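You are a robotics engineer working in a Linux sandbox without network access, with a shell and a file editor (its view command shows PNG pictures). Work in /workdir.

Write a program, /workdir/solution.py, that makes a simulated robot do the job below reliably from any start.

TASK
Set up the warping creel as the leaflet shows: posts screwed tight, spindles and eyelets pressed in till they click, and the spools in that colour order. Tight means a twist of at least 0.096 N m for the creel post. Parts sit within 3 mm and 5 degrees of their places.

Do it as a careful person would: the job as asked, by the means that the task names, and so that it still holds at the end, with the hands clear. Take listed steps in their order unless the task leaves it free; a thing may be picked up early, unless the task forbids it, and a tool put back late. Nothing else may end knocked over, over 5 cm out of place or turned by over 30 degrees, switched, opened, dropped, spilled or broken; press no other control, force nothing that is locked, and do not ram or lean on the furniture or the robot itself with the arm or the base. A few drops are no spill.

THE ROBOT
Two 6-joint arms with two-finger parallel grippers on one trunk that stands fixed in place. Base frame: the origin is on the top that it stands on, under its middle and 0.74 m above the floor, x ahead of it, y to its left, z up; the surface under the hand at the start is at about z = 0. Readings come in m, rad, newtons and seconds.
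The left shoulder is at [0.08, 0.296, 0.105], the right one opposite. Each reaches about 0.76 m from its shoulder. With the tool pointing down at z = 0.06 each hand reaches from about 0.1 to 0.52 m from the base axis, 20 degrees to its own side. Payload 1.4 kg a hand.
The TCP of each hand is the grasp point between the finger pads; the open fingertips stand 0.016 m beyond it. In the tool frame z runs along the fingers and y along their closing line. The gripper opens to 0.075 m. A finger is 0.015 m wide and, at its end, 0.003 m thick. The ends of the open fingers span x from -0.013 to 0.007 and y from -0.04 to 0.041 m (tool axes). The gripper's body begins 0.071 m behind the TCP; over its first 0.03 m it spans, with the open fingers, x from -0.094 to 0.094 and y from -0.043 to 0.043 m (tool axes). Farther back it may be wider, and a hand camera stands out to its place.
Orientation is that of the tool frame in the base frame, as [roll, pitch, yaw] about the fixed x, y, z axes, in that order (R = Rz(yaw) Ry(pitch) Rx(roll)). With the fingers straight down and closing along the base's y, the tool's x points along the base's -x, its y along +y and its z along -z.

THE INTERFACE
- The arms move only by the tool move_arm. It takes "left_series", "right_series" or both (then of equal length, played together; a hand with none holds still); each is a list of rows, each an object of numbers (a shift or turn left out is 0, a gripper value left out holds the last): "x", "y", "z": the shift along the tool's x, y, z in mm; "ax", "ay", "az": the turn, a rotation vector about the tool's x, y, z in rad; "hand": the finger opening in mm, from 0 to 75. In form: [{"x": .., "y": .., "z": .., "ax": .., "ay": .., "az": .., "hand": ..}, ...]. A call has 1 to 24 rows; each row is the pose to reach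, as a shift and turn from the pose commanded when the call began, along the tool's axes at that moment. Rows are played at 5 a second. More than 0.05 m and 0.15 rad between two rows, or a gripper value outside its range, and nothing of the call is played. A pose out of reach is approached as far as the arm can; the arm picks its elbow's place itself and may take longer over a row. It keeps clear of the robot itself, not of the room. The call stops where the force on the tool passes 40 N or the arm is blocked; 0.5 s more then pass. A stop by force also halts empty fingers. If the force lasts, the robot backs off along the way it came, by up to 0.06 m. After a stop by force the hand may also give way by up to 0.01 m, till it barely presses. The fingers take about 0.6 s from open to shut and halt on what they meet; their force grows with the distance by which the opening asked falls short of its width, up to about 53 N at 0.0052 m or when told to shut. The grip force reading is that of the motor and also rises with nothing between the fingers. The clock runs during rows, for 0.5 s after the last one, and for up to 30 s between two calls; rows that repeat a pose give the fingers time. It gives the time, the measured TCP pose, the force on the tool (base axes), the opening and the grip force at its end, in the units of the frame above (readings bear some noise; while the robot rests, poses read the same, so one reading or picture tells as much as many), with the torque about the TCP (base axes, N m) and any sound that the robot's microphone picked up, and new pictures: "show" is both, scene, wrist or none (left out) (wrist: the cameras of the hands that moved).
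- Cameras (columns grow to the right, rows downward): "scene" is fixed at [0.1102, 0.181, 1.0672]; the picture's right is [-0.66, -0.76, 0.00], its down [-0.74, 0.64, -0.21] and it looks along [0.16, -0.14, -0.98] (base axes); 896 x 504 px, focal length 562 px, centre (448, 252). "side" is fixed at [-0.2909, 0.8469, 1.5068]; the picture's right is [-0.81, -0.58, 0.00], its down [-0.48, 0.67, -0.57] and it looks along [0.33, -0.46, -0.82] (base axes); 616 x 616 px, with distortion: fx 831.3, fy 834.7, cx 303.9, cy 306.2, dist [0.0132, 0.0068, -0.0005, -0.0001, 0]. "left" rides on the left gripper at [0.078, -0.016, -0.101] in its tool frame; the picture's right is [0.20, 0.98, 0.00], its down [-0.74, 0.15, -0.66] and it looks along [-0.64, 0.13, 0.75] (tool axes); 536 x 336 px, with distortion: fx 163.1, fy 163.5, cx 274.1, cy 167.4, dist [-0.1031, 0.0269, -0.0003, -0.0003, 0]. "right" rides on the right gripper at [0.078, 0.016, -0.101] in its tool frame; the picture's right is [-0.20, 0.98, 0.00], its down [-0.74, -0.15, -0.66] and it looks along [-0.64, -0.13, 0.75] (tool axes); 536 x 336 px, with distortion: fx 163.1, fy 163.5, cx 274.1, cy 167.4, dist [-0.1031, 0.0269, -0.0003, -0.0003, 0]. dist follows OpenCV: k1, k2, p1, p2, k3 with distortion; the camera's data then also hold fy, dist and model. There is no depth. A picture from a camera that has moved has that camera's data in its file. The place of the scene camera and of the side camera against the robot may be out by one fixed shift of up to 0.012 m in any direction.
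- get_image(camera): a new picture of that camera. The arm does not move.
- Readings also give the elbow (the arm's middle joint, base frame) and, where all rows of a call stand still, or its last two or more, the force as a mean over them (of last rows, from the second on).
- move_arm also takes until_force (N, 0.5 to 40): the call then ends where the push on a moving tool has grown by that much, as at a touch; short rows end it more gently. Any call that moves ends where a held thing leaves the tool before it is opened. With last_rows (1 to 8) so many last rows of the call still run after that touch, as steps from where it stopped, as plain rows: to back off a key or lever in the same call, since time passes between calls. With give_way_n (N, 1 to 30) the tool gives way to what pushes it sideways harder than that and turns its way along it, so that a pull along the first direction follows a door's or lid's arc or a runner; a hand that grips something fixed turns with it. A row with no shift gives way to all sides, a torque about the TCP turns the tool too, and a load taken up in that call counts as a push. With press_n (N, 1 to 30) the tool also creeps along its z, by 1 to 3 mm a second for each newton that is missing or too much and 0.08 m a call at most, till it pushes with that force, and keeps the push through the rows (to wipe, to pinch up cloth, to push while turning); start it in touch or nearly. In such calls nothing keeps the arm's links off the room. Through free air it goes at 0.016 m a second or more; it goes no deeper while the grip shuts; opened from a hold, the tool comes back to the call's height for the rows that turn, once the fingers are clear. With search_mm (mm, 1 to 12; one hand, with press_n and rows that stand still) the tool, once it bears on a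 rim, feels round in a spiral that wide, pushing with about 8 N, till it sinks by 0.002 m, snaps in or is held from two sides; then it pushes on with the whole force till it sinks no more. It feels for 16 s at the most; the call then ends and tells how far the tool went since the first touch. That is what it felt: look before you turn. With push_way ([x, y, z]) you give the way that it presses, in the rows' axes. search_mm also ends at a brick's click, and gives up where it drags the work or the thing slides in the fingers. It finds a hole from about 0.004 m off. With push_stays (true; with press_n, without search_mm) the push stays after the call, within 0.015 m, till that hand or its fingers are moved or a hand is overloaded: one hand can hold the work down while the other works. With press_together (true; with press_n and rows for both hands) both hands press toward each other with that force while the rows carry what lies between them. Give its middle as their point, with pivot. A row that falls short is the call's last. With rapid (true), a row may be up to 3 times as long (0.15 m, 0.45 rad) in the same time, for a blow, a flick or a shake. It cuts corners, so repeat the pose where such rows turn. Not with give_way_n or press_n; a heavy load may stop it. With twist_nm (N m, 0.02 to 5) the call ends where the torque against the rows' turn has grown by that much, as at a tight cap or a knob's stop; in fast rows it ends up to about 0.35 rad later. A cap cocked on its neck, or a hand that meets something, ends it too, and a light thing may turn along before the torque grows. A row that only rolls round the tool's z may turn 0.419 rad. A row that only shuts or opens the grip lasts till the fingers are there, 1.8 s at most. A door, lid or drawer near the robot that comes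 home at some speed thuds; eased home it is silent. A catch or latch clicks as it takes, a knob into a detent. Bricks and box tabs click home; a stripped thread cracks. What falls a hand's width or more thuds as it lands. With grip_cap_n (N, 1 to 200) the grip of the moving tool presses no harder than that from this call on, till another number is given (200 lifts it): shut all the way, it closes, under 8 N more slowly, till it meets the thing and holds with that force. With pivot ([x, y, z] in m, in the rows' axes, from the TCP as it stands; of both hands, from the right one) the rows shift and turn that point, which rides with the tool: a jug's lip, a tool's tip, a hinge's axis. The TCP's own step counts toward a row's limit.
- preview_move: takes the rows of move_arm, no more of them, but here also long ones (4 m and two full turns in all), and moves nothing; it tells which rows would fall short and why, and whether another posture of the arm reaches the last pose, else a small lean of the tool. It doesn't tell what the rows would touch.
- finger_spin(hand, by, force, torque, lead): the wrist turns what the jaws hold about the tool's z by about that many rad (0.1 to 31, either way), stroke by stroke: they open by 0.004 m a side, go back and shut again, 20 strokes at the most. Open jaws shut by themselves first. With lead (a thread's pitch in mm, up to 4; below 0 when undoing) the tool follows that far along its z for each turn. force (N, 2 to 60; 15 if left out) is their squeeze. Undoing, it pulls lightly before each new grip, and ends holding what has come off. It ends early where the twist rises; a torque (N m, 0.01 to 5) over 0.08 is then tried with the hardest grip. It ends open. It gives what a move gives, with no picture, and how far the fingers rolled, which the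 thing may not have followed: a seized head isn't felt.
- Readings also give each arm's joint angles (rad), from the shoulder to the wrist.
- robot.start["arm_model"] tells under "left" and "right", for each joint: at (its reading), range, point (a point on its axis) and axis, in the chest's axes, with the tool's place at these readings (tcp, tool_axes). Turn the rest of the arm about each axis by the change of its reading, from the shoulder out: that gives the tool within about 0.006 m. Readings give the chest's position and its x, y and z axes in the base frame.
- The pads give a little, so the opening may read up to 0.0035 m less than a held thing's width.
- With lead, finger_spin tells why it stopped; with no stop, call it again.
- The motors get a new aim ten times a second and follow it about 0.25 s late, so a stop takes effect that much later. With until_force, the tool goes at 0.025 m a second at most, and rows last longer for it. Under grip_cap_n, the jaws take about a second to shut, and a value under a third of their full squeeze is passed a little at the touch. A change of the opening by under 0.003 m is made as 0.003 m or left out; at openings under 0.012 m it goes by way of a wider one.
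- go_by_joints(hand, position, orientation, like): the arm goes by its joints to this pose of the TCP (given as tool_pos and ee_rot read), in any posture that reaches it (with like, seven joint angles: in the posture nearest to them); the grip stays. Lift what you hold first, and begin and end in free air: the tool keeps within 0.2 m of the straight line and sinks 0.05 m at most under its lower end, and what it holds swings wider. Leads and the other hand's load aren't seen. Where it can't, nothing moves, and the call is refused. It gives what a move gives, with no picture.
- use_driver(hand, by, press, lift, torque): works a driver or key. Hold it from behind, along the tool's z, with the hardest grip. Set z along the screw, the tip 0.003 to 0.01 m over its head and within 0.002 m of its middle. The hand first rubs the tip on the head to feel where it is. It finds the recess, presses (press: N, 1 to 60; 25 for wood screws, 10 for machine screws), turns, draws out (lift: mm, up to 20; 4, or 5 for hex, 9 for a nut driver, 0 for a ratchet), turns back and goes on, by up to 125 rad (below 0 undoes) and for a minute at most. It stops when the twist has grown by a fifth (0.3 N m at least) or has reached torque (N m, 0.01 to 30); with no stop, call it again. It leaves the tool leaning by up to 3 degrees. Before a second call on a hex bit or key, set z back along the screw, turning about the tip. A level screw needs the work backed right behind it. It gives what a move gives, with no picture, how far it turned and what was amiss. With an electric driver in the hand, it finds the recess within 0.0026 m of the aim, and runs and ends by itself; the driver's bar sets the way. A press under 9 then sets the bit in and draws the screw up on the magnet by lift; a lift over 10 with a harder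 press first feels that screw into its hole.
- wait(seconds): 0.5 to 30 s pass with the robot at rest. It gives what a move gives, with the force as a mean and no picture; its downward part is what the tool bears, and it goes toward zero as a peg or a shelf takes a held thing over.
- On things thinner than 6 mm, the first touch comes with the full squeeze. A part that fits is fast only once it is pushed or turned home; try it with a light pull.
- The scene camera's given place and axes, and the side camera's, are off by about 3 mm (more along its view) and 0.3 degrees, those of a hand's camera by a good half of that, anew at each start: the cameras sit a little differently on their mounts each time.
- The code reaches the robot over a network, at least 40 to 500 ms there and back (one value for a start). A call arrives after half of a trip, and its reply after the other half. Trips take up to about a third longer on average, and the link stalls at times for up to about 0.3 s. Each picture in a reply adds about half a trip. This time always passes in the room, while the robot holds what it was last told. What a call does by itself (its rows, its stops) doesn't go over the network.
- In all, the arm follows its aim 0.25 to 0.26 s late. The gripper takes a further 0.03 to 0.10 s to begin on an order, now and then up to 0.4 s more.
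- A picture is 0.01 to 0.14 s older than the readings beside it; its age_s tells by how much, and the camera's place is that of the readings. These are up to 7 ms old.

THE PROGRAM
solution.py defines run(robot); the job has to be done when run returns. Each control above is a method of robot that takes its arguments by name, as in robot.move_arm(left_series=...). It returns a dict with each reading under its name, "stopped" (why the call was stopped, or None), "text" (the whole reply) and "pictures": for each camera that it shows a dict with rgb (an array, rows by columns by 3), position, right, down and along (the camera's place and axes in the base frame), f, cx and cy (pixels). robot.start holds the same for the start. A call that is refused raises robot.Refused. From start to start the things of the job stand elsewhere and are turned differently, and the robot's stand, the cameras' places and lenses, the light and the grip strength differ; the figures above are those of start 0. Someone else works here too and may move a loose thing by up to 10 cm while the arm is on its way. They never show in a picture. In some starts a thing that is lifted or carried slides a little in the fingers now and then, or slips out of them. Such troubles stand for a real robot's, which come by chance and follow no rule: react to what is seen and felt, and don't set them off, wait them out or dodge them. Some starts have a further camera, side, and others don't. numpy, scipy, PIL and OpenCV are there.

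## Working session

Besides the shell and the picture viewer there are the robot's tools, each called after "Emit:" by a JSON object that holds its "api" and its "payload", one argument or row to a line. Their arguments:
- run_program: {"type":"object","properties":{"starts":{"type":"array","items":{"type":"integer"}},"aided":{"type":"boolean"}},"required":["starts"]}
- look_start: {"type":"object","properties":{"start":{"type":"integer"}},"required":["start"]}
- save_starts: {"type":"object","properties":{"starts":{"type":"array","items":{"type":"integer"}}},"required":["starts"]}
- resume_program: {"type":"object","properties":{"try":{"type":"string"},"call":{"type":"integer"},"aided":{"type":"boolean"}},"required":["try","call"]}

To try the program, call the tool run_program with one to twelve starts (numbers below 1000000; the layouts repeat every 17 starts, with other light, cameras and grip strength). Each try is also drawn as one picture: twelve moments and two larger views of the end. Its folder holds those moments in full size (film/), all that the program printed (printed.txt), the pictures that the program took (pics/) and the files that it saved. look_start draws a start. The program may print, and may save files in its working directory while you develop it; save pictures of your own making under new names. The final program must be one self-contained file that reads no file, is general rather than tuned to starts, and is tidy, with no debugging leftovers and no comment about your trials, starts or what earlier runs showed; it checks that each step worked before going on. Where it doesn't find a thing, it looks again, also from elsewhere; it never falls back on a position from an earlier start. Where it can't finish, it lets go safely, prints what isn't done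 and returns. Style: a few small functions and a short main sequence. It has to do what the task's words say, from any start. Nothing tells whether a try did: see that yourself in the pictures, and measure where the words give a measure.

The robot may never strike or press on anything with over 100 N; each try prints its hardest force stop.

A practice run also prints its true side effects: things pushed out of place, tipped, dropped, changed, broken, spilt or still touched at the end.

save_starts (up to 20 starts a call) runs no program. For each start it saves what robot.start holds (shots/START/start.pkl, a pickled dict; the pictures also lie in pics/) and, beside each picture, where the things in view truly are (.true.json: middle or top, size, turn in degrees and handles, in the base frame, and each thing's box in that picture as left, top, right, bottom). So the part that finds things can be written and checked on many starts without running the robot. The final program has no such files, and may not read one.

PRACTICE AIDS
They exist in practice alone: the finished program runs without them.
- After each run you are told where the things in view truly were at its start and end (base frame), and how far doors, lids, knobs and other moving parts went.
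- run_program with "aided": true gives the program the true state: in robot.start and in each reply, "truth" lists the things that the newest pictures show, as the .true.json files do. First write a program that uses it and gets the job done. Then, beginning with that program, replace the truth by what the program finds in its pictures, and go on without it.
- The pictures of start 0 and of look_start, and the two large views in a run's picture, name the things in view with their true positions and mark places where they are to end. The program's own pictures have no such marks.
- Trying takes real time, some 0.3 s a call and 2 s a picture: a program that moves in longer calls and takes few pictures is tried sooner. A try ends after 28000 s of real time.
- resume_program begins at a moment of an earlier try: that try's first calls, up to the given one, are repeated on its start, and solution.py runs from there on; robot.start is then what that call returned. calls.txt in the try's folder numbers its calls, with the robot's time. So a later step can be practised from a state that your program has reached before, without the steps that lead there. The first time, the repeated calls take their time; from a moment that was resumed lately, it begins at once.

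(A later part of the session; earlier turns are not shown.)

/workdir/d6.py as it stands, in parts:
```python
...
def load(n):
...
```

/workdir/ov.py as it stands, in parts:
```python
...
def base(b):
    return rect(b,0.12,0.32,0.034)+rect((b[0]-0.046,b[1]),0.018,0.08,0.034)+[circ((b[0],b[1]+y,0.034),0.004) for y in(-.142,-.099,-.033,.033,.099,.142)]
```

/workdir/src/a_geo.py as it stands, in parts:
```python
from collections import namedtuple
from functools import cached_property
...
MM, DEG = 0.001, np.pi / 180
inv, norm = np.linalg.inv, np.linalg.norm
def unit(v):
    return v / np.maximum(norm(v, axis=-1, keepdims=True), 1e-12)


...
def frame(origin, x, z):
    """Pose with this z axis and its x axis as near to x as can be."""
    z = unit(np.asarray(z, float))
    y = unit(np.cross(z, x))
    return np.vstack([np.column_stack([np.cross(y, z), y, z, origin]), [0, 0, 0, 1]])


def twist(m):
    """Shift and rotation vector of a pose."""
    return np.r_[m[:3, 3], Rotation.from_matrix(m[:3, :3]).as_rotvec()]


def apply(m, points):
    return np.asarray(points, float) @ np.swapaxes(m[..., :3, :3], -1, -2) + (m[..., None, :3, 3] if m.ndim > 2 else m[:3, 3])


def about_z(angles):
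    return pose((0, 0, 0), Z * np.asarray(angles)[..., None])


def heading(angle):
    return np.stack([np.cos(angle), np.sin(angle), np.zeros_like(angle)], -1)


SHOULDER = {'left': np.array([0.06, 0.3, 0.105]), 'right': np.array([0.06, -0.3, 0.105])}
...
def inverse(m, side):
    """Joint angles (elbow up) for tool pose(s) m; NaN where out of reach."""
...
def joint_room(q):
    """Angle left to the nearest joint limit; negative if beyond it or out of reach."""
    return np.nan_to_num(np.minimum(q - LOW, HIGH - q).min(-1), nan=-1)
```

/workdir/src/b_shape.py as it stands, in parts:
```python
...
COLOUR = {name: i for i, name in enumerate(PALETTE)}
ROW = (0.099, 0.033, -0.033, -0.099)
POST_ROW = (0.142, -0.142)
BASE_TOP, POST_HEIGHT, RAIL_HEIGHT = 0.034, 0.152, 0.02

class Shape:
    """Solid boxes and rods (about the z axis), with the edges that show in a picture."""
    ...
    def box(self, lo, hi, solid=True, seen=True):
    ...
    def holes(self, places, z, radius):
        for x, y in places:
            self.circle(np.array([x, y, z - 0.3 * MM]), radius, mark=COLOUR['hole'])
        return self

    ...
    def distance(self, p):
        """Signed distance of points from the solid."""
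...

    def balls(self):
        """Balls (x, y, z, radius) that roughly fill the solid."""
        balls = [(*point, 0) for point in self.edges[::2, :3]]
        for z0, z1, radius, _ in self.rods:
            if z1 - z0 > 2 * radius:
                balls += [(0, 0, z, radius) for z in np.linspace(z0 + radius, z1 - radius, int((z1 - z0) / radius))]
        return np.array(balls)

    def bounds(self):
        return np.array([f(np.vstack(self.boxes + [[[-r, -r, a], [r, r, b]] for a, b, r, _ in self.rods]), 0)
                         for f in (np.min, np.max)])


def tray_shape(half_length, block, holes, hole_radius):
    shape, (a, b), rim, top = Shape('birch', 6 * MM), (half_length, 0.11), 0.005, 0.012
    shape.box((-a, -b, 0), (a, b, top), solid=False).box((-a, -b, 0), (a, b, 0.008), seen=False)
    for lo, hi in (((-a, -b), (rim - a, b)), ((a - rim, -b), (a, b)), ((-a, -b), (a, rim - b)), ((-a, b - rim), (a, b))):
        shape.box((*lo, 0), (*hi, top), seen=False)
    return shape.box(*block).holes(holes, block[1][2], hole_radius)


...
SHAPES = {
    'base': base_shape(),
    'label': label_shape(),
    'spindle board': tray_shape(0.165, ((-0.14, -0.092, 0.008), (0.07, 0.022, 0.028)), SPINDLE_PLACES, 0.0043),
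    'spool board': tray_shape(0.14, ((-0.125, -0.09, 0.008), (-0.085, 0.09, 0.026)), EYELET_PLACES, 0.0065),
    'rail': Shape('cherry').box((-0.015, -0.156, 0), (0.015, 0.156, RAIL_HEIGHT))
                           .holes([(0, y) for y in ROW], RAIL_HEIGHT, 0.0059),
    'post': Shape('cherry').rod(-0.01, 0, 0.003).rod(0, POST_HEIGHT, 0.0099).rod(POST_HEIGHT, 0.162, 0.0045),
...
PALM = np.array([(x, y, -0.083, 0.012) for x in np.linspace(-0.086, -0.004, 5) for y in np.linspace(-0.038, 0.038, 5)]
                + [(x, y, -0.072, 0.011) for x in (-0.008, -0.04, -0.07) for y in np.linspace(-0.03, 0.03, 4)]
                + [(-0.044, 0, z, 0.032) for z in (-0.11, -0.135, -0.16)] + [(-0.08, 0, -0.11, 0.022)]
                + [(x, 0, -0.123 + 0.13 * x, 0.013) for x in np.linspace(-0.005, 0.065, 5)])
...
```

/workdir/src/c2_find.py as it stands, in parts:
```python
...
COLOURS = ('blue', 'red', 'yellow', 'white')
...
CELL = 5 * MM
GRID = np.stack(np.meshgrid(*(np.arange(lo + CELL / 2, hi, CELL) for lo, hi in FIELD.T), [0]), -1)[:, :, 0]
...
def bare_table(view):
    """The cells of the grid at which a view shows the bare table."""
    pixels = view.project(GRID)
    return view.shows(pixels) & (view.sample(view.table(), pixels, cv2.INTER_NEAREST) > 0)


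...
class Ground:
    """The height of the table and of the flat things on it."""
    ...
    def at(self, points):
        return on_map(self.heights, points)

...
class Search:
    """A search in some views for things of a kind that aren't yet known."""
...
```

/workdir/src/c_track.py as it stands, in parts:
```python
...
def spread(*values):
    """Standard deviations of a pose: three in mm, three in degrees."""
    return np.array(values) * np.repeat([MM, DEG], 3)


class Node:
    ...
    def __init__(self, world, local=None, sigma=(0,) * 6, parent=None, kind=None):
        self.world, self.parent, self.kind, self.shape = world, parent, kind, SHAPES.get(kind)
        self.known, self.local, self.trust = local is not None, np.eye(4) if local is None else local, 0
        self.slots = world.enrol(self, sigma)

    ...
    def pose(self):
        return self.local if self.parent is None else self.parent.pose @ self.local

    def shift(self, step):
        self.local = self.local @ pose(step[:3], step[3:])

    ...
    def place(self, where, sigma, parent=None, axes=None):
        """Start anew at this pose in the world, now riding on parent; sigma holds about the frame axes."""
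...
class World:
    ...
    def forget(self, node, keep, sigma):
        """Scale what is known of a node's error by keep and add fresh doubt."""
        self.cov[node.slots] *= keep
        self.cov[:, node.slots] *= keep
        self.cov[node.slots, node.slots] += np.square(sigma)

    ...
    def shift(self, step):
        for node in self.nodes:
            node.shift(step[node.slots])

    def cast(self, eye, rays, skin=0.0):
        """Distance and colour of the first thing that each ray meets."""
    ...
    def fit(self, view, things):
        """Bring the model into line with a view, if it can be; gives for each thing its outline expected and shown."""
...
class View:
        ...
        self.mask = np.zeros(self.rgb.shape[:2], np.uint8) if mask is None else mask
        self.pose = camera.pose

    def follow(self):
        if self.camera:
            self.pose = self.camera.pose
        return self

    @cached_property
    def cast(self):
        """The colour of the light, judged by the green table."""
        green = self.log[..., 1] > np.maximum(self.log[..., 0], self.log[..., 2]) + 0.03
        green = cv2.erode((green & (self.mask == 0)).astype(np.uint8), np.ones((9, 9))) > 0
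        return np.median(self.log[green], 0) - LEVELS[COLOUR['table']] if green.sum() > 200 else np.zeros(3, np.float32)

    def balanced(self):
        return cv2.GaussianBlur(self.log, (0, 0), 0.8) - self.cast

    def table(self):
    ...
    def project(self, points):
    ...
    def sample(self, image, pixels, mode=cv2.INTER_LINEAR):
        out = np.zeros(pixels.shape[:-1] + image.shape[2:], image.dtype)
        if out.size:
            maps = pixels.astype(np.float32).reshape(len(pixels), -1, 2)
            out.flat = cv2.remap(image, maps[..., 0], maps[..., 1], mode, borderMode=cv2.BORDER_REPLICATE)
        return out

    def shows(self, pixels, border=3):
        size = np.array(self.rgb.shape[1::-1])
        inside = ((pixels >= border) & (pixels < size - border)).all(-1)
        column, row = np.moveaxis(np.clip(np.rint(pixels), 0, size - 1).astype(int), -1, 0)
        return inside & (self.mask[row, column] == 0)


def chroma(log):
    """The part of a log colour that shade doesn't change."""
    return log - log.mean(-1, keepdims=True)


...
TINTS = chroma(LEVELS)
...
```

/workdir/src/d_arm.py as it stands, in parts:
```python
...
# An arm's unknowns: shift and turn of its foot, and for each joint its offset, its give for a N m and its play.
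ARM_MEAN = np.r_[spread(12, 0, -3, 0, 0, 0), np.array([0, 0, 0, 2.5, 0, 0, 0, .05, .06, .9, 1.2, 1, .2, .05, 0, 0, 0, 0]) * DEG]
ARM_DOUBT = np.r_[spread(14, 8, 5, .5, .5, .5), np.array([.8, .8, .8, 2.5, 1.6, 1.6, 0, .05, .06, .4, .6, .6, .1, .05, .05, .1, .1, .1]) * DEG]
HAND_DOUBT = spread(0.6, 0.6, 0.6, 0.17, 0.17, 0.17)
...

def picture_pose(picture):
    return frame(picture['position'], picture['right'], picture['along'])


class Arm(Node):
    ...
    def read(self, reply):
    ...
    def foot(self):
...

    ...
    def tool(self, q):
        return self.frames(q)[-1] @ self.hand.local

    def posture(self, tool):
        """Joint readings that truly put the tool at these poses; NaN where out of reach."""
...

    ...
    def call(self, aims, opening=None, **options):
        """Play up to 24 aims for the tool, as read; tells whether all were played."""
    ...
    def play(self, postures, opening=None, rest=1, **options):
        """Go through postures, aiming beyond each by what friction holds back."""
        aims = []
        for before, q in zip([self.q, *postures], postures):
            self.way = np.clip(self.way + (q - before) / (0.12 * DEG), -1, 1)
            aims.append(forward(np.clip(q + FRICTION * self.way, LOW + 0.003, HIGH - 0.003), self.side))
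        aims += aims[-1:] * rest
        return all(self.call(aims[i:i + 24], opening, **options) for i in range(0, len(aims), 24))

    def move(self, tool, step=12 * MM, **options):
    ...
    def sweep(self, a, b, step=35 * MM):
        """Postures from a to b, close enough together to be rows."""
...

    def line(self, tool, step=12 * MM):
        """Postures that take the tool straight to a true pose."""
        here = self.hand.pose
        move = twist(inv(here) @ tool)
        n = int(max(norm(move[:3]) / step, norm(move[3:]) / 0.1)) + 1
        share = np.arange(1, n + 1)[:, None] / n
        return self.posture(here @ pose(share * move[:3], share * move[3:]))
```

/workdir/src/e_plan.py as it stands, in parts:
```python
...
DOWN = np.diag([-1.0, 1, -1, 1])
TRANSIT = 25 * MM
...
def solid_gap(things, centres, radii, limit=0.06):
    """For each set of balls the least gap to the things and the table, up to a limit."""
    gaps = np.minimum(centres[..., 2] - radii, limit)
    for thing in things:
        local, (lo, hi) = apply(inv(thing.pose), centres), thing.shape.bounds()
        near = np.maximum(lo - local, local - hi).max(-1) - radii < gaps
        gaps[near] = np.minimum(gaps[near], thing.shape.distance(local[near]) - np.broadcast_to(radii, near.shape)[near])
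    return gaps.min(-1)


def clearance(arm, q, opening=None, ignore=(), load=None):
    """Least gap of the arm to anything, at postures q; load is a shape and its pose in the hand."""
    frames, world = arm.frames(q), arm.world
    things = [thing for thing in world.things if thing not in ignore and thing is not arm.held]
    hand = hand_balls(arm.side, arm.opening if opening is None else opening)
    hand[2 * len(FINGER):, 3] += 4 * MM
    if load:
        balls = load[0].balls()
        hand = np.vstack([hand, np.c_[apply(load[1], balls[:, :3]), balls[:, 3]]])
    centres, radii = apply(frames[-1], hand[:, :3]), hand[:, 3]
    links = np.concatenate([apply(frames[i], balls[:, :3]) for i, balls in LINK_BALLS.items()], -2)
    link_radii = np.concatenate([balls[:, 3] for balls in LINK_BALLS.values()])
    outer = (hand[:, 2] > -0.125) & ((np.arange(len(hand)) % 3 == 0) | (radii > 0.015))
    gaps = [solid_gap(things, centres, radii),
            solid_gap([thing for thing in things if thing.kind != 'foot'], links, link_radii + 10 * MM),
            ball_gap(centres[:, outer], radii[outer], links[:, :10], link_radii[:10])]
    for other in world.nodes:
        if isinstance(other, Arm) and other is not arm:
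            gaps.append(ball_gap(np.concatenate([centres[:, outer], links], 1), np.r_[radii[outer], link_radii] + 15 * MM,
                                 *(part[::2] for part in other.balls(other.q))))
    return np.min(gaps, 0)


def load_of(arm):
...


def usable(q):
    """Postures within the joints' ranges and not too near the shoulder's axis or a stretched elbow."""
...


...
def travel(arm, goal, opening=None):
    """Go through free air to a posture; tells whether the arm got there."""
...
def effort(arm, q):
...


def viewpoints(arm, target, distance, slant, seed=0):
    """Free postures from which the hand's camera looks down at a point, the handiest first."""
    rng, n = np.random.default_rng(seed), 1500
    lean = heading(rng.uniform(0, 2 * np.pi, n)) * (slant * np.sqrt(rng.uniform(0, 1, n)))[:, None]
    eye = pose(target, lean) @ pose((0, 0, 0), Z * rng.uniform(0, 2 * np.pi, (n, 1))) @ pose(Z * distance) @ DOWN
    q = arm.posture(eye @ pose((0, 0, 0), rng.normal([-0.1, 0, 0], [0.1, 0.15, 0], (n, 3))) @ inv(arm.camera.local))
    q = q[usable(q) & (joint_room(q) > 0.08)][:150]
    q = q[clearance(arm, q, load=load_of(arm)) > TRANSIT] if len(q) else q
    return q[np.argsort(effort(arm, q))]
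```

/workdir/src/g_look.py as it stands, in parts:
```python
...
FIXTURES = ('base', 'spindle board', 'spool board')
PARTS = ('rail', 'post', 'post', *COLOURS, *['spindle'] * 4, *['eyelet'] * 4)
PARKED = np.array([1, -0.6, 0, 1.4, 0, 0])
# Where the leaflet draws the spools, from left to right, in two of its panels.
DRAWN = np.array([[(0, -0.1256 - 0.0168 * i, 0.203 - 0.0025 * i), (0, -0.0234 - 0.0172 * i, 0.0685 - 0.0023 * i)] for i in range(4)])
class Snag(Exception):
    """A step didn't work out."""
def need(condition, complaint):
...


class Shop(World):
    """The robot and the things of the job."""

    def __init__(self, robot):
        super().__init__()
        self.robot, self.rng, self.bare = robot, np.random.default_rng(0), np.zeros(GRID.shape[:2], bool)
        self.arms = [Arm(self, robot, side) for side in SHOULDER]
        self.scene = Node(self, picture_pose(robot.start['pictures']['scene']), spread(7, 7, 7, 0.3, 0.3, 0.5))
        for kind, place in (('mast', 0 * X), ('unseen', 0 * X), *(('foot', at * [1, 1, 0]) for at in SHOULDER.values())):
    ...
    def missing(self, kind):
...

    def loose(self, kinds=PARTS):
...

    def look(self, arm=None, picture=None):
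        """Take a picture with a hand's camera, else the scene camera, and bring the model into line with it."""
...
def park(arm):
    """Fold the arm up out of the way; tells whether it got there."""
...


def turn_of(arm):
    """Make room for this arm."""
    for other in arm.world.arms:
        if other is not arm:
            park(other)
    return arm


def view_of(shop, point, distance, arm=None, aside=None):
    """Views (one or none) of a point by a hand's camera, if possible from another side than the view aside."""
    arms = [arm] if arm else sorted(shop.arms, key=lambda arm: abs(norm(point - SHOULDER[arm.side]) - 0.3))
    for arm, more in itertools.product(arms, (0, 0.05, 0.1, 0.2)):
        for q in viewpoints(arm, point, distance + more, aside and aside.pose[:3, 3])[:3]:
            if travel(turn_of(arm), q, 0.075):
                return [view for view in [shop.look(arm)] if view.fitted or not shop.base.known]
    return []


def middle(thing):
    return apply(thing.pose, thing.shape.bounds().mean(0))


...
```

```bash
cd /workdir && python3 - <<'E'
p='src/g_look.py'; s=open(p).read()
s=s[:s.index('def view_of(')]+'''def view_of(shop, point, distance, arm=None, views=()):
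    """Views (one or none) of a point by a hand's camera, if possible from another side than these views."""
    arms = [arm] if arm else sorted(shop.arms, key=lambda arm: norm(point - SHOULDER[arm.side]))
    for more, arm in itertools.product((0, 0.05, 0.1, 0.2), arms):
        if norm(point - SHOULDER[arm.side]) < 0.8:
            for q in viewpoints(turn_of(arm), point, distance + more, [view.pose[:3, 3] for view in views])[:2]:
                if travel(arm, q, 0.075):
                    return [view for view in [shop.look(arm)] if view.fitted or not shop.base.known]
    return []


def middle(thing):
    return apply(thing.pose, thing.shape.bounds().mean(0))


def settle(thing, where, size):
    """Put a thing at rest at a pose that is good to about size mm and degrees."""
    flat = spread(1, 1, 0, 0, 0, 0.4) if thing.shape.boxes else spread(1, 1, 0.2, 0.3, 0.3, 0)
    centre = pose(apply(where, thing.shape.bounds().mean(0)))
    thing.place(where, size * (flat if where[2, 2] > 0.9995 else spread(1, 1, 0.7, 1, 1, 1)), axes=centre)


def locate(shop, kind, views):
    """Put the missing things of a kind where these views show them."""
    search = views and shop.missing(kind) and Search(shop, [view.follow() for view in views], kind)
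    for thing in shop.missing(kind) if search else []:
        where, expected, shown = search.best()
        log('   locate', kind, where[:3, 3] / MM, where[:3, 2], '%.0f %.2f' % (shown, shown / (expected + 1e-9)))
        if shown < max(0.32 * expected, 12 if kind == 'eyelet' else 20):
            break
        settle(thing, where, 2)
        for view in views:
            shop.fit(view, [thing])
        settle(thing, thing.pose, 1.2)


def hunt(shop, kind, near, views, enough=1):
    """Look round a place, ever wider, till enough loose things of a kind are known."""
    for i in range(12):
        locate(shop, kind, views)
        if len(shop.loose([kind])) >= enough:
            return
        for turn in (2.4 * i, 2.4 * i + np.pi):
            spot = np.clip(near + 0.11 * np.sqrt(i + 0.4) * heading(turn), [0.1, -0.55, 0], [0.5, 0.85, 0])
            views = views + view_of(shop, spot, 0.24)
        views = [view for view in views if not view.camera][-6:] + [shop.look()]
    raise Snag('no %s is to be seen' % kind)


def shades(shop, views, points):
    """The mean colour of each row of points, by the views that show them; NaN if none does."""
    total, count = 0, 0
    for view in views:
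        pixels, sight = view.follow().project(points), points - view.pose[:3, 3]
        depth, away = shop.cast(view.pose[:3, 3], unit(sight).reshape(-1, 3))[0].reshape(sight.shape[:2]), norm(sight, axis=2)
        weight = (view.shows(pixels) * (depth > away - 5 * MM) * (view.focal[0] / away) ** 2)[..., None]
        total, count = total + (weight * view.sample(view.balanced(), pixels)).sum(1), count + weight.sum(1)
    return total / np.where(count > 0, count, np.nan)


def find_front(shop, views):
    """Turn the model of the base so that its label lies where the views show it."""
    label = SHAPES['label'].edges[:, :3] * [0.5, 0.9, 1] + SHAPES['label'].bounds().mean(0) * [0.5, 0, 0]
    front, back = shades(shop, views, apply(shop.base.pose, [label, label * [-1, 1, 1]]))[:, 2]
    log('   front', front, back)
    need(abs(front - back) > 0.2, "the base's label is not to be seen")
    shop.base.place(shop.base.pose @ about_z(np.pi * (back > front)), np.zeros(6))
    shop['label'].place(shop.base.pose, np.zeros(6), shop.base)


def read_leaflet(shop, views):
    """The colours of the spools, from left to right, as the leaflet draws them."""
    points = apply(shop['leaflet'].pose, (DRAWN[:, :, None] + Z * np.array([[-3], [0], [3]]) * MM).reshape(4, -1, 3))
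    for _ in range(5):
        tints = chroma(shades(shop, views, points))
        tints -= tints.mean(0)
        fits = sorted((np.sum(unit(tints.ravel()) * TINTS[[COLOUR[name] for name in order]].ravel()), order)
                      for order in itertools.permutations(COLOURS))
        log('   leaflet', fits[-1], fits[-2][0])
        if fits[-1][0] > 1.02 * fits[-2][0] > 1:
            return fits[-1][1]
        views = views + view_of(shop, points.mean((0, 1)), 0.3, views=views)
    raise Snag('the leaflet cannot be read')


def survey(shop):
    """Find the fixtures and the tall parts from high above; gives the order of the colours."""
    views = [shop.look(picture=shop.robot.start['pictures']['scene'])]
    for arm in shop.arms:
        arm.play(arm.sweep(arm.q, arm.q - [0, 0.55, 0, 0, 0, 0]), rest=0)
    for arm in shop.arms:
        park(arm)
    views.append(shop.look())
    for kind in FIXTURES:
        hunt(shop, kind, np.array([0.3, 0.15, 0]), views)
    shop.forget(shop.base, 0, np.zeros(6))
    for arm in shop.arms[::-1]:
        board = min((middle(shop[kind]) for kind in FIXTURES[1:]), key=lambda at: -at[1] * SHOULDER[arm.side][1])
        for share in (0.55, 0.1, 1.1):
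            views += view_of(shop, share * board + (1 - share) * middle(shop.base), 0.36, arm, views[-1:])
    find_front(shop, views)
    for kind in ('leaflet', 'rail', 'post', *COLOURS):
        hunt(shop, kind, home(shop, kind), views, PARTS.count(kind) or 1)
    locate(shop, 'spindle', views)
    sheet = shop['leaflet'].pose
    shop['wall'].place(frame(sheet[:3, 3], sheet[:3, 0], Z), np.zeros(6))
    order = read_leaflet(shop, views)
    shop['unseen'].known = False
    return order


def home(shop, kind):
    """Where things of a kind are first looked for."""
    if kind == 'leaflet':
        return apply(shop.base.pose, 0.2 * X)
    return middle(shop['spool board' if kind in (*COLOURS, 'eyelet') else 'spindle board'])


def catch_up(shop, views):
    """Find those things again that the pictures no longer show at their places."""
    for thing in shop.loose((*FIXTURES, *PARTS)):
        if thing.trust < LOST:
            log('   lost', thing.kind, thing.trust)
            before, count, thing.known = thing.pose, len(shop.loose([thing.kind])), False
            views = [view for view in views if not view.camera] + [shop.look()]
            hunt(shop, thing.kind, before[:3, 3], views, 0 if thing.kind in ('spindle', 'eyelet') else count)
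            if thing is shop.base and thing.pose[:3, 0] @ before[:3, 0] < 0:
                settle(thing, thing.pose @ about_z(np.pi), 1.2)


def covered(thing):
    """Whether another loose thing lies on this one."""
    balls = thing.shape.balls()
    raised = apply(thing.pose, balls[:, :3]) + Z * np.array([8, 16, 24])[:, None, None] * MM
    return solid_gap([other for other in thing.world.loose() if other is not thing], raised, balls[:, 3]).min() < -2 * MM


def fetch(shop, kind):
    """A loose thing of a kind that lies free, just seen from close by."""
    for _ in range(8):
        if not shop.loose([kind]):
            lost = shop.missing(kind)[0]
            hunt(shop, kind, middle(lost) if lost.pose[:3, 3].any() else home(shop, kind), [shop.look()])
        thing = min(shop.loose([kind]), key=lambda thing: (covered(thing), thing.tries))
        spot, views = middle(thing), []
        for _ in range(2):
            views += view_of(shop, spot, 0.19, views=views)
        if views and kind in ('spindle', 'eyelet'):
            thing.known = False
            locate(shop, kind, views)
        catch_up(shop, views)
        near = [other for other in shop.loose([kind]) if norm(middle(other) - spot) < 0.02]
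        if views and near and not covered(near[0]):
            return near[0]
        thing.tries += 1
    raise Snag('no %s can be made out' % kind)
'''
s=s.replace("PARKED = ","LOST = -4\nPARKED = ")
s=s.replace('''class Shop(World):''','''def log(*words):  # dev
    print(*words, flush=True)  # dev


class Shop(World):''')
open(p,'w').write(s)

p='src/e_plan.py'; s=open(p).read()
s=s[:s.index('def viewpoints')]+'''def viewpoints(arm, target, distance, eyes):
    """Free postures from which the hand's camera sees a point above its fingers, from another side than the eyes."""
    rng, n = arm.world.rng, 1500
    lean = heading(rng.uniform(0, 2 * np.pi, n)) * (0.7 * np.sqrt(rng.uniform(0, 1, n)))[:, None]
    eye = pose(target, lean) @ about_z(rng.uniform(0, 2 * np.pi, n)) @ pose(Z * distance) @ DOWN
    q = arm.posture(eye @ pose((0, 0, 0), rng.normal([-0.4, 0, 0], [0.06, 0.1, 0], (n, 3))) @ inv(arm.camera.local))
    good = np.flatnonzero(usable(q) & (joint_room(q) > 0.08))[:120]
    if len(good):
        good = good[clearance(arm, q[good], 0.075, load=load_of(arm)) > TRANSIT]
    rays = -eye[good, :3, 2]
    cost = 0.3 * effort(arm, q[good]) + 1 - rays[:, 2] + (arm.world.cast(target + 0.02 * Z, rays)[0] < distance)
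    for other in eyes:
        cost += 3 * np.maximum(0.45 - norm(rays - unit(other - target), axis=1), 0)
    return q[good[np.argsort(cost)]]
'''
s=s.replace('''    for other in world.nodes:
        if isinstance(other, Arm) and other is not arm:''','''    for other in world.arms:
        if other is not arm:''')
s=s.replace('''    for thing in things:
        local, (lo, hi) = apply(inv(thing.pose), centres), thing.shape.bounds()
''','''    reach = np.array([centres.reshape(-1, 3).min(0), centres.reshape(-1, 3).max(0)]) + np.outer([-1, 1], [radii.max() + limit] * 3)
    for thing in things:
        m, (lo, hi) = thing.pose, thing.shape.bounds()
        if (np.abs(apply(m, (lo + hi) / 2) - reach.mean(0)) > (np.abs(m[:3, :3]) @ (hi - lo) + reach[1] - reach[0]) / 2).any():
            continue
        local = apply(inv(m), centres)
''')
open(p,'w').write(s)

p='src/c_track.py'; s=open(p).read()
s=s.replace("self.known, self.local, self.trust = local is not None, np.eye(4) if local is None else local, 0","self.known, self.local, self.trust, self.tries = local is not None, np.eye(4) if local is None else local, 0, 0")
open(p,'w').write(s)
p='src/a_geo.py'; s=open(p).read()
s=s.replace("from collections import","import itertools\nfrom collections import")
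open(p,'w').write(s)
p='src/b_shape.py'; s=open(p).read()
s=s.replace("""Shape('cherry').box((-0.015, -0.156, 0), (0.015, 0.156, RAIL_HEIGHT))
                           .holes([(0, y) for y in ROW], RAIL_HEIGHT, 0.0059)""","""Shape('cherry').box((-0.156, -0.015, 0), (0.156, 0.015, RAIL_HEIGHT))
                           .holes([(x, 0) for x in ROW], RAIL_HEIGHT, 0.0059)""")
s=s.replace('''    def bounds(self):
        return''','''    @cached_property
    def bounds(self):
        return''')
s=s.replace('''    def balls(self):
        """Balls (x, y, z, radius) that roughly''','''    @cached_property
    def balls(self):
        """Balls (x, y, z, radius) that roughly''')
open(p,'w').write(s)
p='src/d_arm.py'; s=open(p).read()
s=s.replace("ARM_MEAN = np.r_[spread(12, 0, -3, 0, 0, 0), np.array([0, 0, 0, 2.5, 0, 0, 0, .05, .06, .9, 1.2, 1, .2, .05, 0, 0, 0, 0]) * DEG]","ARM_MEAN = np.r_[spread(5, 0, -1, 0, -0.3, 0), np.array([0, 0, 0, 0.5, 0, 0, 0, .05, .06, .8, 1.2, 1, .2, .05, 0, 0, 0, 0]) * DEG]")
s=s.replace("spread(14, 8, 5, .5, .5, .5)","spread(12, 8, 5, .5, .6, .6)")
s=s.replace('''        """Go through postures, aiming beyond each by what friction holds back."""
        aims = []
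''','''        """Go through postures, aiming beyond each by what friction holds back."""
        aims = []
''')
s=s.replace('''        aims += aims[-1:] * rest
        return all(self.call(aims[i:i + 24], opening, **options) for i in range(0, len(aims), 24))
''','''        return self.steer(aims + aims[-1:] * rest, opening, **options)

    def steer(self, aims, opening=None, **options):
        """Play any number of aims, with rows put between those that lie too far apart."""
        rows = []
        for before, aim in zip([self.aim, *aims], aims):
            rows += list(between(before, aim, 0.045, 0.14))
        return all(self.call(rows[i:i + 24], opening, **options) for i in range(0, len(rows), 24))
''')
s=s.replace('''        here = self.hand.pose
        move = twist(inv(here) @ tool)
        n = int(max(norm(move[:3]) / step, norm(move[3:]) / 0.1)) + 1
        share = np.arange(1, n + 1)[:, None] / n
        return self.posture(here @ pose(share * move[:3], share * move[3:]))''','''        return self.posture(between(self.hand.pose, tool, step, 0.1))''')
s=s.replace('''def picture_pose(''','''def between(a, b, step, turn):
    """Poses on the straight way from a to b, no more than a step and a turn apart."""
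    move = twist(inv(a) @ b)
    n = int(max(norm(move[:3]) / step, norm(move[3:]) / turn)) + 1
    share = np.arange(1, n + 1)[:, None] / n
    return a @ pose(share * move[:3], share * move[3:])


def picture_pose(''')
open(p,'w').write(s)
E
sed -i 's/\.bounds()/.bounds/g; s/shape\.balls()/shape.balls/g; s/load\[0\]\.balls()/load[0].balls/' src/*.py
cat > src/f_grasp.py <<'E'
from e_plan import *

# ---------------------------------------------------------------- choosing a grasp

PAD = -3 * MM
Grip = namedtuple('Grip', 'heights reaches width spare force rise tilt')
# Heights at which to hold a kind of thing, how far beyond the TCP it may lie, its width, the spare opening,
# the squeeze, how far it has to rise to come clear of its seat, and its tilt when it is put down in between.
GRIPS = {'post': Grip((0.12, 0.135, 0.1, 0.08), (0.006, 0.0105), 0.02, 0.022, 35, 0.016, 90 * DEG),
         'spindle': Grip((0.035, 0.02, 0.05, 0.07), (0.008, 0.0115), 0.012, 0.016, 35, 0.022, 95.3 * DEG),
         'eyelet': Grip((0.0065,), (0.007, 0.009, 0.011), 0.019, 0.012, 25, 0.02, 90 * DEG),
         'rail': Grip((0.011,), (0.008,), 0.03, 0.014, 50, 0.018, 0),
         **dict.fromkeys(COLOURS, Grip((0.05, 0.06, 0.035), (0.006,), 0.046, 0.014, 20, 0.102, 0))}
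# The hold is the tool in the frame of the thing; that frame is turned about its z axis by pick and by put at both ends.
Grasp = namedtuple('Grasp', 'merit arm hold opening pick put')


def grasp_pose(height, lean, reach):
    """The tool in the frame of a thing that it holds."""
    return pose(Z * height, Y * lean) @ DOWN @ pose((-PAD, 0, -reach))


def ease(arm, tools, opening, rise, ignore, least=0.5 * MM):
    """How well each of these tool poses, and the way straight up from it, suits the arm; -inf where it won't do."""
    merit = np.full(tools.shape[:-2], -np.inf)
    good = (np.abs(tools[..., 2, 1]) < 0.4) & (tools[..., 2, 2] < 0.1)
    good[good] = joint_room(inverse(inv(arm.foot()) @ tools[good], arm.side)) > -0.1
    if not good.any():
        return merit
    q = arm.posture(pose(Z * np.array([0, 3 * MM, rise / 2, rise])[:, None, None]) @ tools[good])
    fine, gaps = usable(q).all(0), np.zeros(q.shape[:2])
    for k in range(4):
        for part in np.array_split(np.flatnonzero(fine), fine.sum() // 200 + 1) if fine.any() else []:
            gaps[k, part] = clearance(arm, q[k, part], opening, ignore, alone=True)
        fine &= gaps[k] > least
    gap = gaps[1:].min(0)
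    value = (np.minimum(gap, 5 * MM) / MM + np.minimum(gap, 15 * MM) / (10 * MM) + 12 * np.minimum(joint_room(q).min(0), 0.12)
             - 3 * np.abs(tools[good][:, 2, 1]) - tools[good][:, 2, 2])
    merit[good] = np.where(fine, value, -np.inf)
    return merit


class Reach:
    """The ways in which one arm can take a thing from where it is and set it down."""

    def __init__(self, arm, thing):
        self.arm, self.thing, self.grip = arm, thing, GRIPS[thing.kind]
        holds, cost = map(np.array, zip(*[
            (grasp_pose(height, lean * DEG, reach), 0.3 * i + 150 * reach) for i, height in enumerate(self.grip.heights)
            for reach in self.grip.reaches for lean in range(-130, 131, 5)]))
        clear = thing.shape.distance(apply(holds, PALM[:, :3])).min(1) > 0.016
        self.holds, self.cost = holds[clear], cost[clear]

    def rate(self, places, holds, spare, rise, step=10, least=0.5 * MM):
        """For each place and hold the merit of the best turn, and that turn."""
        turns = about_z(np.arange(0, 360, step if self.thing.shape.rods else 180) * DEG)
        merit = ease(self.arm, places[..., None, None, :, :] @ turns @ self.holds[holds, None],
                     self.grip.width + spare * self.grip.spare, rise, [self.thing], least)
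        return merit.max(-1), turns[merit.argmax(-1)]

    @cached_property
    def picks(self):
        """The merit and turn of each hold where the thing is, and the opening; in a tight place that is narrower."""
        best = None
        for spare, least in ((1, 0.5 * MM), (0.4, 0), (0.3, -3 * MM)):
            merit, turns = self.rate(self.thing.pose, slice(None), spare, min(self.grip.rise, 0.025),
                                     20 if self.thing.pose[2, 2] > 0.9 else 10, least)
            merit = merit - self.cost - 3 * (1 - spare)
            if best is None or merit.max() > best[0].max():
                best = merit, turns, self.grip.width + spare * self.grip.spare
            if best[0].max() > 1:
                break
        return best

    def direct(self, goal):
        """The best grasp that takes the thing to its goal, or None."""
        (picks, turns, opening), best = self.picks, None
        order = np.argsort(-picks)[:np.isfinite(picks).sum()]
        for batch in np.array_split(order, len(order) // 16 + 1) if len(order) else []:
            if best and best.merit > picks[batch[0]] + 8:
                break
            puts, put_turns = self.rate(goal, batch, 0.7, self.grip.rise)
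            k = (picks[batch] + puts).argmax()
            if np.isfinite(puts[k]) and (best is None or picks[batch[k]] + puts[k] > best.merit):
                best = Grasp(picks[batch[k]] + puts[k], self.arm, self.holds[batch[k]], opening, turns[batch[k]], put_turns[k])
        return best

    def varied(self, merits, n):
        """Up to n of the best holds, no two with the same lean."""
        chosen = []
        for i in np.argsort(-merits)[:np.isfinite(merits).sum()]:
            if len(chosen) < n and (self.holds[chosen, :3, 2] @ self.holds[i, :3, 2] < np.cos(12 * DEG)).all():
                chosen.append(i)
        return np.array(chosen, int)


def resting_places(thing, n=400):
    """Poses in which a thing can be put down in the open, on the bare table or in a tray."""
    world, ground, size = thing.world, Ground(thing.world), norm(np.diff(thing.shape.bounds, axis=0))
    height = ground.at(GRID)
    flat = (world.bare & (height == 0)) | (np.abs(height - TRAY_FLOOR) < MM)
    spots = GRID[cv2.distanceTransform(flat.astype(np.uint8), cv2.DIST_L2, 3) * CELL > min(size / 2 + 0.012, 0.05)]
    spots = spots[np.min([norm(spots - at, axis=1) for at in SHOULDER.values()], 0) < 0.5]
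    places = np.c_[spots[world.rng.integers(len(spots), size=n), :2], world.rng.uniform(0, 2 * np.pi, n), [GRIPS[thing.kind].tilt] * n]
    places[:, :2] -= heading(places[:, 2])[:, :2] * np.sin(places[:, 3:]) * thing.shape.bounds.mean(0)[2]
    poses, balls = ground.rest(thing.shape, places), thing.shape.balls
    others = [other for other in world.things if other is not thing]
    return poses[solid_gap(others, apply(poses, balls[:, :3]) + 0.008 * Z, balls[:, 3]) > 0.006]


def by_way_of_rest(reaches, goal):
    """The best grasp that takes a thing to a resting place from which it can be taken to its goal, and that place."""
    thing, grip = reaches[0].thing, reaches[0].grip
    places, step = resting_places(thing), 180 if grip.tilt else 40
    onward = np.full(len(places), -np.inf)
    for reach in reaches:
        plain = np.flatnonzero(reach.cost < reach.cost.min() + 0.65)
        puts = np.full(len(reach.cost), -np.inf)
        puts[plain] = reach.rate(goal, plain, 0.7, grip.rise, 20)[0] - reach.cost[plain]
        holds = reach.varied(puts, 8 if grip.tilt else 3)
        if len(holds):
            onward = np.maximum(onward, (reach.rate(places, holds, 1, 0.025, step)[0] + puts[holds]).max(1))
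    onward -= 2 * norm(places[:, :3, 3] - thing.pose[:3, 3], axis=1)
    options = []
    for batch in np.array_split(np.argsort(-onward), len(places) // 40 + 1):
        for reach in reaches:
            picks, turns, opening = reach.picks
            holds = reach.varied(picks, 8 if grip.tilt else 3)
            if len(holds):
                puts, put_turns = reach.rate(places[batch], holds, 0.7, 0.025, step)
                merit = onward[batch, None] + picks[holds] + puts - 18
                i, k = np.unravel_index(merit.argmax(), merit.shape)
                options.append((Grasp(merit[i, k], reach.arm, reach.holds[holds[k]], opening, turns[holds[k]], put_turns[i, k]), places[batch[i]]))
        if any(np.isfinite(grasp.merit) for grasp, _ in options):
            break
    return options


def plan(thing, goal):
    """A grasp for a thing, and the place at which it is to be put down first, if it can't go straight to its goal."""
    reaches = [Reach(arm, thing) for arm in thing.world.arms]
    options = [(grasp, None) for grasp in (reach.direct(goal) for reach in reaches) if grasp]
    if not any(grasp.merit > 10 for grasp, _ in options):
        options += by_way_of_rest(reaches, goal)
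    return max((option for option in options if np.isfinite(option[0].merit)), key=lambda option: option[0].merit, default=(None, None))


def stand_off(arm, tool, opening, distance=0.035):
    """The pose near this one from which the open hand has the clearest straight way to it."""
    ways = unit(np.array([Z, -tool[:3, 2], Z - tool[:3, 2], tool[:3, 0], tool[:3, 0] + Z, -tool[:3, 0] + Z, -tool[:3, 0]]))
    poses = pose(ways[:, None] * np.linspace(0.25, 1, 4)[:, None] * distance) @ tool
    q = arm.posture(poses)
    gaps = np.where(usable(q), clearance(arm, np.nan_to_num(q).reshape(-1, 6), opening).reshape(-1, 4), -1)
    merit = np.minimum(gaps.min(1), 4 * MM) + 0.1 * np.minimum(gaps[:, -1], 10 * MM) - 0.1 * MM * np.arange(len(ways))
    return poses[merit.argmax(), -1] if merit.max() > -0.5 else tool
E
python3 - <<'E'
p='/workdir/src/e_plan.py'; s=open(p).read()
s=s.replace("def clearance(arm, q, opening=None, ignore=(), load=None):","def clearance(arm, q, opening=None, ignore=(), load=None, alone=False):")
s=s.replace("        if other is not arm:\n            gaps","        if other is not arm and not alone:\n            gaps")
open(p,'w').write(s)
p='/workdir/src/b_shape.py'; s=open(p).read()
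s=s.replace("BASE_TOP, POST_HEIGHT, RAIL_HEIGHT = 0.034, 0.152, 0.02","BASE_TOP, POST_HEIGHT, RAIL_HEIGHT, TRAY_FLOOR = 0.034, 0.152, 0.02, 0.008")
s=s.replace("(a, b, 0.008), seen","(a, b, TRAY_FLOOR), seen").replace("-0.092, 0.008)","-0.092, TRAY_FLOOR)").replace("-0.09, 0.008)","-0.09, TRAY_FLOOR)")
open(p,'w').write(s)
E
cat > d12.py <<'E'
"""offline: detect with recorded views, then plan the whole job"""
import sys,pickle,time; sys.path[:0]=['/workdir','/workdir/src']
from g_look import *
import g_look,dev
np.set_printoptions(precision=2,suppress=True,linewidth=170)
def shop_of(n):
    import os
    f='data/shop%d.pkl'%n
    class R: start=dev.load(n)
    if os.path.exists(f):
        s=pickle.load(open(f,'rb'))
        for t in s.nodes:
            if t.kind: t.shape=SHAPES[t.kind]
        return s
    w,T,V=pickle.load(open('data/w%d.pkl'%n,'rb')); s=Shop(R)
    for k in FIXTURES: s[k].place(T[k].local,np.zeros(6))
    for a,b in zip(s.arms,[x for x in w.nodes if isinstance(x,Arm)]): a.error=b.error; a.q=PARKED*np.r_[np.sign(SHOULDER[a.side][1]),np.ones(5)]; a.shift(0); a.robot=None
    s.bare=np.any([bare_table(v) for v in V],0); find_front(s,V); lg=g_look.log; g_look.log=lambda*a:0
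    for k in('leaflet','rail','post',*COLOURS,'spindle','eyelet'): locate(s,k,V)
    g_look.log=lg
    sheet=s['leaflet'].pose; s['wall'].place(frame(sheet[:3,3],sheet[:3,0],Z),np.zeros(6)); s['unseen'].known=False
    g_look.view_of=lambda*a,**k:[]
    try: read_leaflet(s,V[:8])
    except Snag: pass
    s.robot=None; pickle.dump(s,open(f,'wb')); return s
def desc(g): return '%s m%.1f h%.0f l%.0f o%.0f'%(g.arm.side[0],g.merit,apply(g.hold,[PAD,0,.008])[2]*1000,np.degrees(np.arctan2(-g.hold[0,2],-g.hold[2,2])),g.opening*1000)
if __name__=='__main__':
  for n in map(int,sys.argv[1:]):
    s=shop_of(n); B=s.base.pose; out=[]; print('layout',n,B[:2,3],[k for k in PARTS if s.missing(k)]); t0=time.time()
    seats=[('post',pose((0,y,BASE_TOP))) for y in POST_ROW]+[('spindle',pose((0,y,BASE_TOP))) for y in ROW]+[(c,pose((0,y,.039))) for c,y in zip(('blue','white','red','yellow'),ROW)]
    seats+=[('rail',pose((0,0,.186),Z*np.pi/2))]+[('eyelet',pose((0,y,.206))) for y in ROW]
    for kind,m in seats:
        L=s.loose([kind])
        if not L:
            out.append(kind[:2]+': -'); s.missing(kind)[0].place(B@m,np.zeros(6),s.base); continue
        t=min(L,key=covered); o=kind[:2]+':'
        for hop in range(3):
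            g,rest=plan(t,B@m)
            if g is None: o+=' NONE'; break
            o+=' '+desc(g)
            if rest is None: break
            o+=' >'; t.place(rest,np.zeros(6))
        out.append(o); t.place(B@m,np.zeros(6),s.base)
    print('   '+' | '.join(out),'%.0fs'%(time.time()-t0),flush=True)
E
export OMP_NUM_THREADS=1; (python3 d12.py 0 10 > v/a.txt 2>&1 & python3 d12.py 6 11 > v/b.txt 2>&1; wait; cat v/a.txt v/b.txt)
```

```text
   front 5.054292008060825 4.169474090450302
   leaflet (np.float64(1.8338305589342716), ('blue', 'white', 'red', 'yellow')) 1.3026632150380488
layout 0 [0.34 0.05] ['eyelet', 'eyelet', 'eyelet', 'eyelet']
   po: l m16.9 h118 l-10 o42 | po: l m16.8 h118 l-25 o42 | sp: l m14.1 h37 l60 o28 | sp: l m9.3 h34 l110 o28 > l m14.7 h35 l-65 o28 | sp: l m11.9 h36 l65 o28 | sp: l m11.1 h35 l-100 o28 > l m14.7 h35 l-65 o28 | bl: r m16.5 h48 l-40 o60 | wh: r m16.7 h48 l-30 o60 | re: r m16.8 h48 l-25 o60 | ye: l m15.7 h49 l-45 o60 | ra: l m13.8 h11 l-30 o44 | ey: NONE | ey: NONE | ey: NONE | ey: - 12s
   front 4.413364612583176 5.0805080022149545
   leaflet (np.float64(1.8344256946912074), ('blue', 'white', 'red', 'yellow')) 1.301602273908172
layout 10 [0.24 0.3 ] ['eyelet', 'eyelet', 'eyelet', 'eyelet']
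   po: l m16.9 h118 l-10 o42 | po: l m16.9 h118 l-10 o42 | sp: l m14.6 h37 l50 o28 | sp: l m12.9 h51 l-70 o28 | sp: l m13.8 h50 l65 o28 | sp: l m10.2 h34 l-115 o28 > l m14.4 h37 l-60 o28 | bl: l m16.1 h48 l-40 o60 | wh: l m16.5 h48 l-30 o60 | re: l m16.5 h48 l-25 o60 | ye: l m16.0 h48 l-35 o60 | ra: NONE | ey: NONE | ey: NONE | ey: NONE | ey: - 11s
   front 3.9481691412340645 5.06830997860359
   leaflet (np.float64(1.835629979732866), ('blue', 'white', 'red', 'yellow')) 1.3109413434101238
layout 6 [0.34 0.35] ['red', 'eyelet', 'eyelet', 'eyelet', 'eyelet']
   po: l m16.9 h118 l-15 o42 | po: l m16.8 h118 l-25 o42 | sp: l m9.8 h20 l95 o28 > l m14.7 h35 l-65 o28 | sp: l m11.8 h70 l-85 o28 | sp: l m10.0 h20 l-90 o28 > l m14.7 h35 l-65 o28 | sp: l m10.9 h35 l-105 o28 > l m14.7 h35 l-65 o28 | bl: l m16.6 h48 l15 o60 | wh: l m16.9 h48 l-15 o60 | re: - | ye: l m15.9 h48 l-35 o60 | ra: NONE | ey: NONE | ey: NONE | ey: - | ey: - 11s
   front 5.030094097797914 4.056315286401253
   leaflet (np.float64(1.8346342024500557), ('blue', 'white', 'red', 'yellow')) 1.3137577168603076
layout 11 [0.34 0.15] []
   po: l m16.9 h118 l-10 o42 | po: l m16.9 h118 l-15 o42 | sp: l m13.4 h37 l55 o28 | sp: l m14.1 h70 l-80 o28 | sp: l m12.5 h70 l-85 o28 | sp: l m8.6 h22 l50 o28 | bl: r m15.4 h59 l-55 o60 | wh: l m16.9 h48 l-20 o60 | re: l m16.9 h48 l-15 o60 | ye: l m16.2 h58 l-40 o60 | ra: l m13.3 h11 l-30 o44 | ey: NONE | ey: NONE | ey: NONE | ey: NONE 12s
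```

```bash
cd /workdir && cat > d13.py <<'E'
from d12 import *
fmt=lambda v:' '.join('%5.1f'%x if np.isfinite(x) else '    .' for x in v)
leans=np.arange(-80,81,10); print('            ',fmt(leans))
for n in map(int,sys.argv[1:]):
    s=shop_of(n); B=s.base.pose; t=s['rail']; print(n,B[:2,3],t.pose[:3,3])
    for p,y in zip(s.loose(['post']),POST_ROW): p.place(B@pose((0,y,BASE_TOP)),np.zeros(6),s.base)
    for k in s.loose(['spindle']): k.known=False
    H=np.array([grasp_pose(.011,l*DEG,.008) for l in leans]); T=about_z([0,np.pi]); G=B@pose((0,0,.186),Z*np.pi/2)
    for a in s.arms:
        print(a.side[0],'pick      ',fmt(ease(a,t.pose@T@H[:,None],.044,.018,[t]).max(1)))
        print(a.side[0],'put       ',fmt(ease(a,G@T@H[:,None],.04,.018,[t]).max(1)))
        Q=a.posture(pose(Z*.018)@G@T@H[:,None]); print(a.side[0],'room      ',fmt(joint_room(Q).max(1)/DEG)); print(a.side[0],'j4        ',fmt(Q[:,0,3]/DEG))
E
python3 d13.py 10 6 5
```

```text
             -80.0 -70.0 -60.0 -50.0 -40.0 -30.0 -20.0 -10.0   0.0  10.0  20.0  30.0  40.0  50.0  60.0  70.0  80.0
10 [0.24 0.3 ] [0.26 0.68 0.01]
l pick           .     .     .     .     .   6.5   7.3   8.0   8.1   8.0   7.9   7.4     .     .     .     .     .
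l put            .     .     .     .     .     .     .     .     .     .     .     .     .     .     .     .     .
l room       -47.5 -42.5 -36.3 -29.9 -23.5 -17.7 -13.4 -10.9 -10.3 -11.1 -12.9 -15.4 -18.1 -21.0 -24.0 -26.8 -29.6
l j4         135.2 130.5 124.9 118.6 112.3 106.5 102.0  99.2  98.4  99.1 100.9 103.4 106.1 109.1 112.0 114.8 117.7
r pick           .     .     .     .     .     .     .     .     .     .     .     .     .     .     .     .     .
r put            .     .     .     .     .     .     .     .     .     .     .     .     .     .     .     .     .
r room        65.9  65.8  41.0 -57.3 -57.3 -57.3 -57.3 -57.3 -57.3 -57.3 -57.3 -57.3 -45.9 -47.9 -50.8 -54.3 -57.3
r j4         -11.9  10.0  35.3     .     .     .     .     .     .     .     .     .     .     .     .     .     .
6 [0.34 0.35] [0.36 0.73 0.01]
l pick           .     .     .     .     .   6.5   7.3     .     .   7.0   7.4   7.1     .     .     .     .     .
l put            .     .     .     .     .     .     .     .     .     .     .     .     .     .     .     .     .
l room       -43.4 -31.3 -21.4 -14.4  -9.8  -7.2  -6.2  -6.5  -7.5  -6.0  -5.4  -5.9  -7.4 -10.0 -14.1 -20.1 -28.5
l j4         131.4 119.3 109.4 102.4  97.8  95.2  94.2  94.5  95.8  97.9 100.7 104.1 108.0 112.4 117.3 122.7 128.5
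r pick           .     .     .     .     .     .     .     .     .     .     .     .     .     .     .     .     .
r put            .     .     .     .     .     .     .     .     .     .     .     .     .     .     .     .     .
r room        34.0 -57.3 -57.3 -57.3 -57.3 -57.3 -57.3 -57.3 -57.3 -57.3 -57.3 -57.3 -57.3 -57.3 -48.5 -53.2 -57.3
r j4           8.7     .     .     .     .     .     .     .     .     .     .     .     .     .     .     .     .
   front 5.080590943294939 4.143020243334878
   leaflet (np.float64(1.8360231765725978), ('blue', 'white', 'red', 'yellow')) 1.3121437674268457
5 [0.34 0.3 ] [0.36 0.68 0.01]
l pick           .     .     .     .     .   6.5   7.3   8.0     .     .     .   6.4     .     .     .     .     .
l put            .     .     .     .     .     .     .     .     .     .     .     .     .     .     .     .     .
l room       -50.5 -41.2 -32.4 -24.8 -18.9 -14.4 -11.4  -9.6  -8.9  -9.2 -10.3 -12.2 -14.9 -18.5 -23.0 -28.7 -35.6
l j4         138.5 129.2 120.4 112.9 106.9 102.4  99.4  97.6  96.9  97.2  98.3 100.3 103.0 106.6 111.1 116.8 123.7
r pick           .     .     .     .     .     .     .     .     .     .     .     .     .     .     .     .     .
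r put            .     .     .     .     .     .     .     .     .     .     .     .     .     .     .     .     .
r room        54.0  43.9 -57.3 -57.3 -57.3 -57.3 -57.3 -57.3 -57.3 -57.3 -57.3 -57.3 -57.3 -38.5 -42.5 -47.7 -53.6
r j4          -6.7  18.6     .     .     .     .     .     .     .     .     .     .     .     .     .     .     .
```

```bash
cd /workdir && cat > d13.py <<'E'
from d12 import *
print(dev.load(0)['arm_model']['left']['joints'][4] if 'joints' in dev.load(0)['arm_model']['left'] else dev.load(0)['arm_model']['left'])
fmt=lambda v:' '.join('%5.0f'%x if np.isfinite(x) else '    .' for x in v)
offs=np.arange(-.12,.121,.03); print('               ',fmt(offs*1000))
leans=np.arange(-50,51,5)
for bx,by in sorted(set(dev.BASES.values()),key=lambda p:p[::-1]):
    G=pose((bx-.005,by,.186+.005),Z*np.pi/2); R=[];Lb=[]
    for o in offs:
        H=np.array([pose((0,0,0),Z*f)@grasp_pose(.012,l*DEG,.008 if abs(l)>20 else .005) for l in leans for f in(0,np.pi)])
        q=inverse(G@pose(o*X)@H,'left'); r=np.where(np.isfinite(q[:,3])&(np.abs(q[:,5])<2),HIGH[3]-q[:,3],-9); R.append(r.max()/DEG); Lb.append(leans[r.argmax()//2])
    print('%.3f %.2f room'%(bx,by),fmt(R),'  lean',fmt(Lb))
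E
python3 d13.py | cut -c1-400
```

```text
{'at': [0.20769, 0.4468, 0.0, 1.25245, 1.46608, 1.56399, 0.20351], 'range': [[-2.58309, 3.01942], [-1.53589, 2.05949], [0.0, 0.0], [0.03491, 3.05433], [-1.53589, 1.53589], [0.03491, 3.10669], [-2.05949, 2.05949]], 'point': [[0.06, 0.3, -0.0409], [0.0796, 0.2959, 0.0], [0.0796, 0.2959, 0.0], [0.1912, 0.2723, 0.2381], [0.4365, 0.2207, 0.2662], [0.4734, 0.2129, 0.1913], [0.4339, 0.221, 0.1569]], 'axi
                 -120   -90   -60   -30     0    30    60    90   120
0.337 0.05 room    42    41    38    35    31    29    22    14     7   lean   -50   -50   -50   -50   -50    50    50    50    50
0.287 0.15 room    38    33    28    20    12     4    -2    -4    -6   lean   -50   -50    50   -50   -50   -40   -20   -20   -10
0.337 0.15 room    34    30    27    19    12     5    -1    -4    -6   lean   -50   -50    50    50    50    50    35    20    15
0.287 0.20 room    31    22    15     6    -0    -3    -6    -7    -7   lean    50   -50   -50   -45   -35   -20   -15    -5    -5
0.337 0.20 room    29    22    14     7     1    -3    -5    -6    -6   lean    50    50    50    50    40    20    20     5    10
0.237 0.30 room     3    -2    -6    -8    -9    -8    -6    -2     3   lean   -35   -20   -15   -10     0   -10   -15   -20   -35
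0.287 0.30 room     4    -2    -4    -6    -7    -6    -4    -2     4   lean   -40   -20   -20   -10     0   -10   -20   -20   -40
0.337 0.30 room     5    -1    -4    -6    -7    -6    -4    -1     5   lean    50    35    20    15     0    15    20    35    50
0.287 0.35 room    -3    -6    -7    -7    -5    -2     2     9    17   lean   -20   -15    -5    -5   -15   -20   -35   -50   -50
0.337 0.35 room    -3    -5    -6    -6    -4    -2     3     9    17   lean    20    20     5    10    20    35    45    50    50
```

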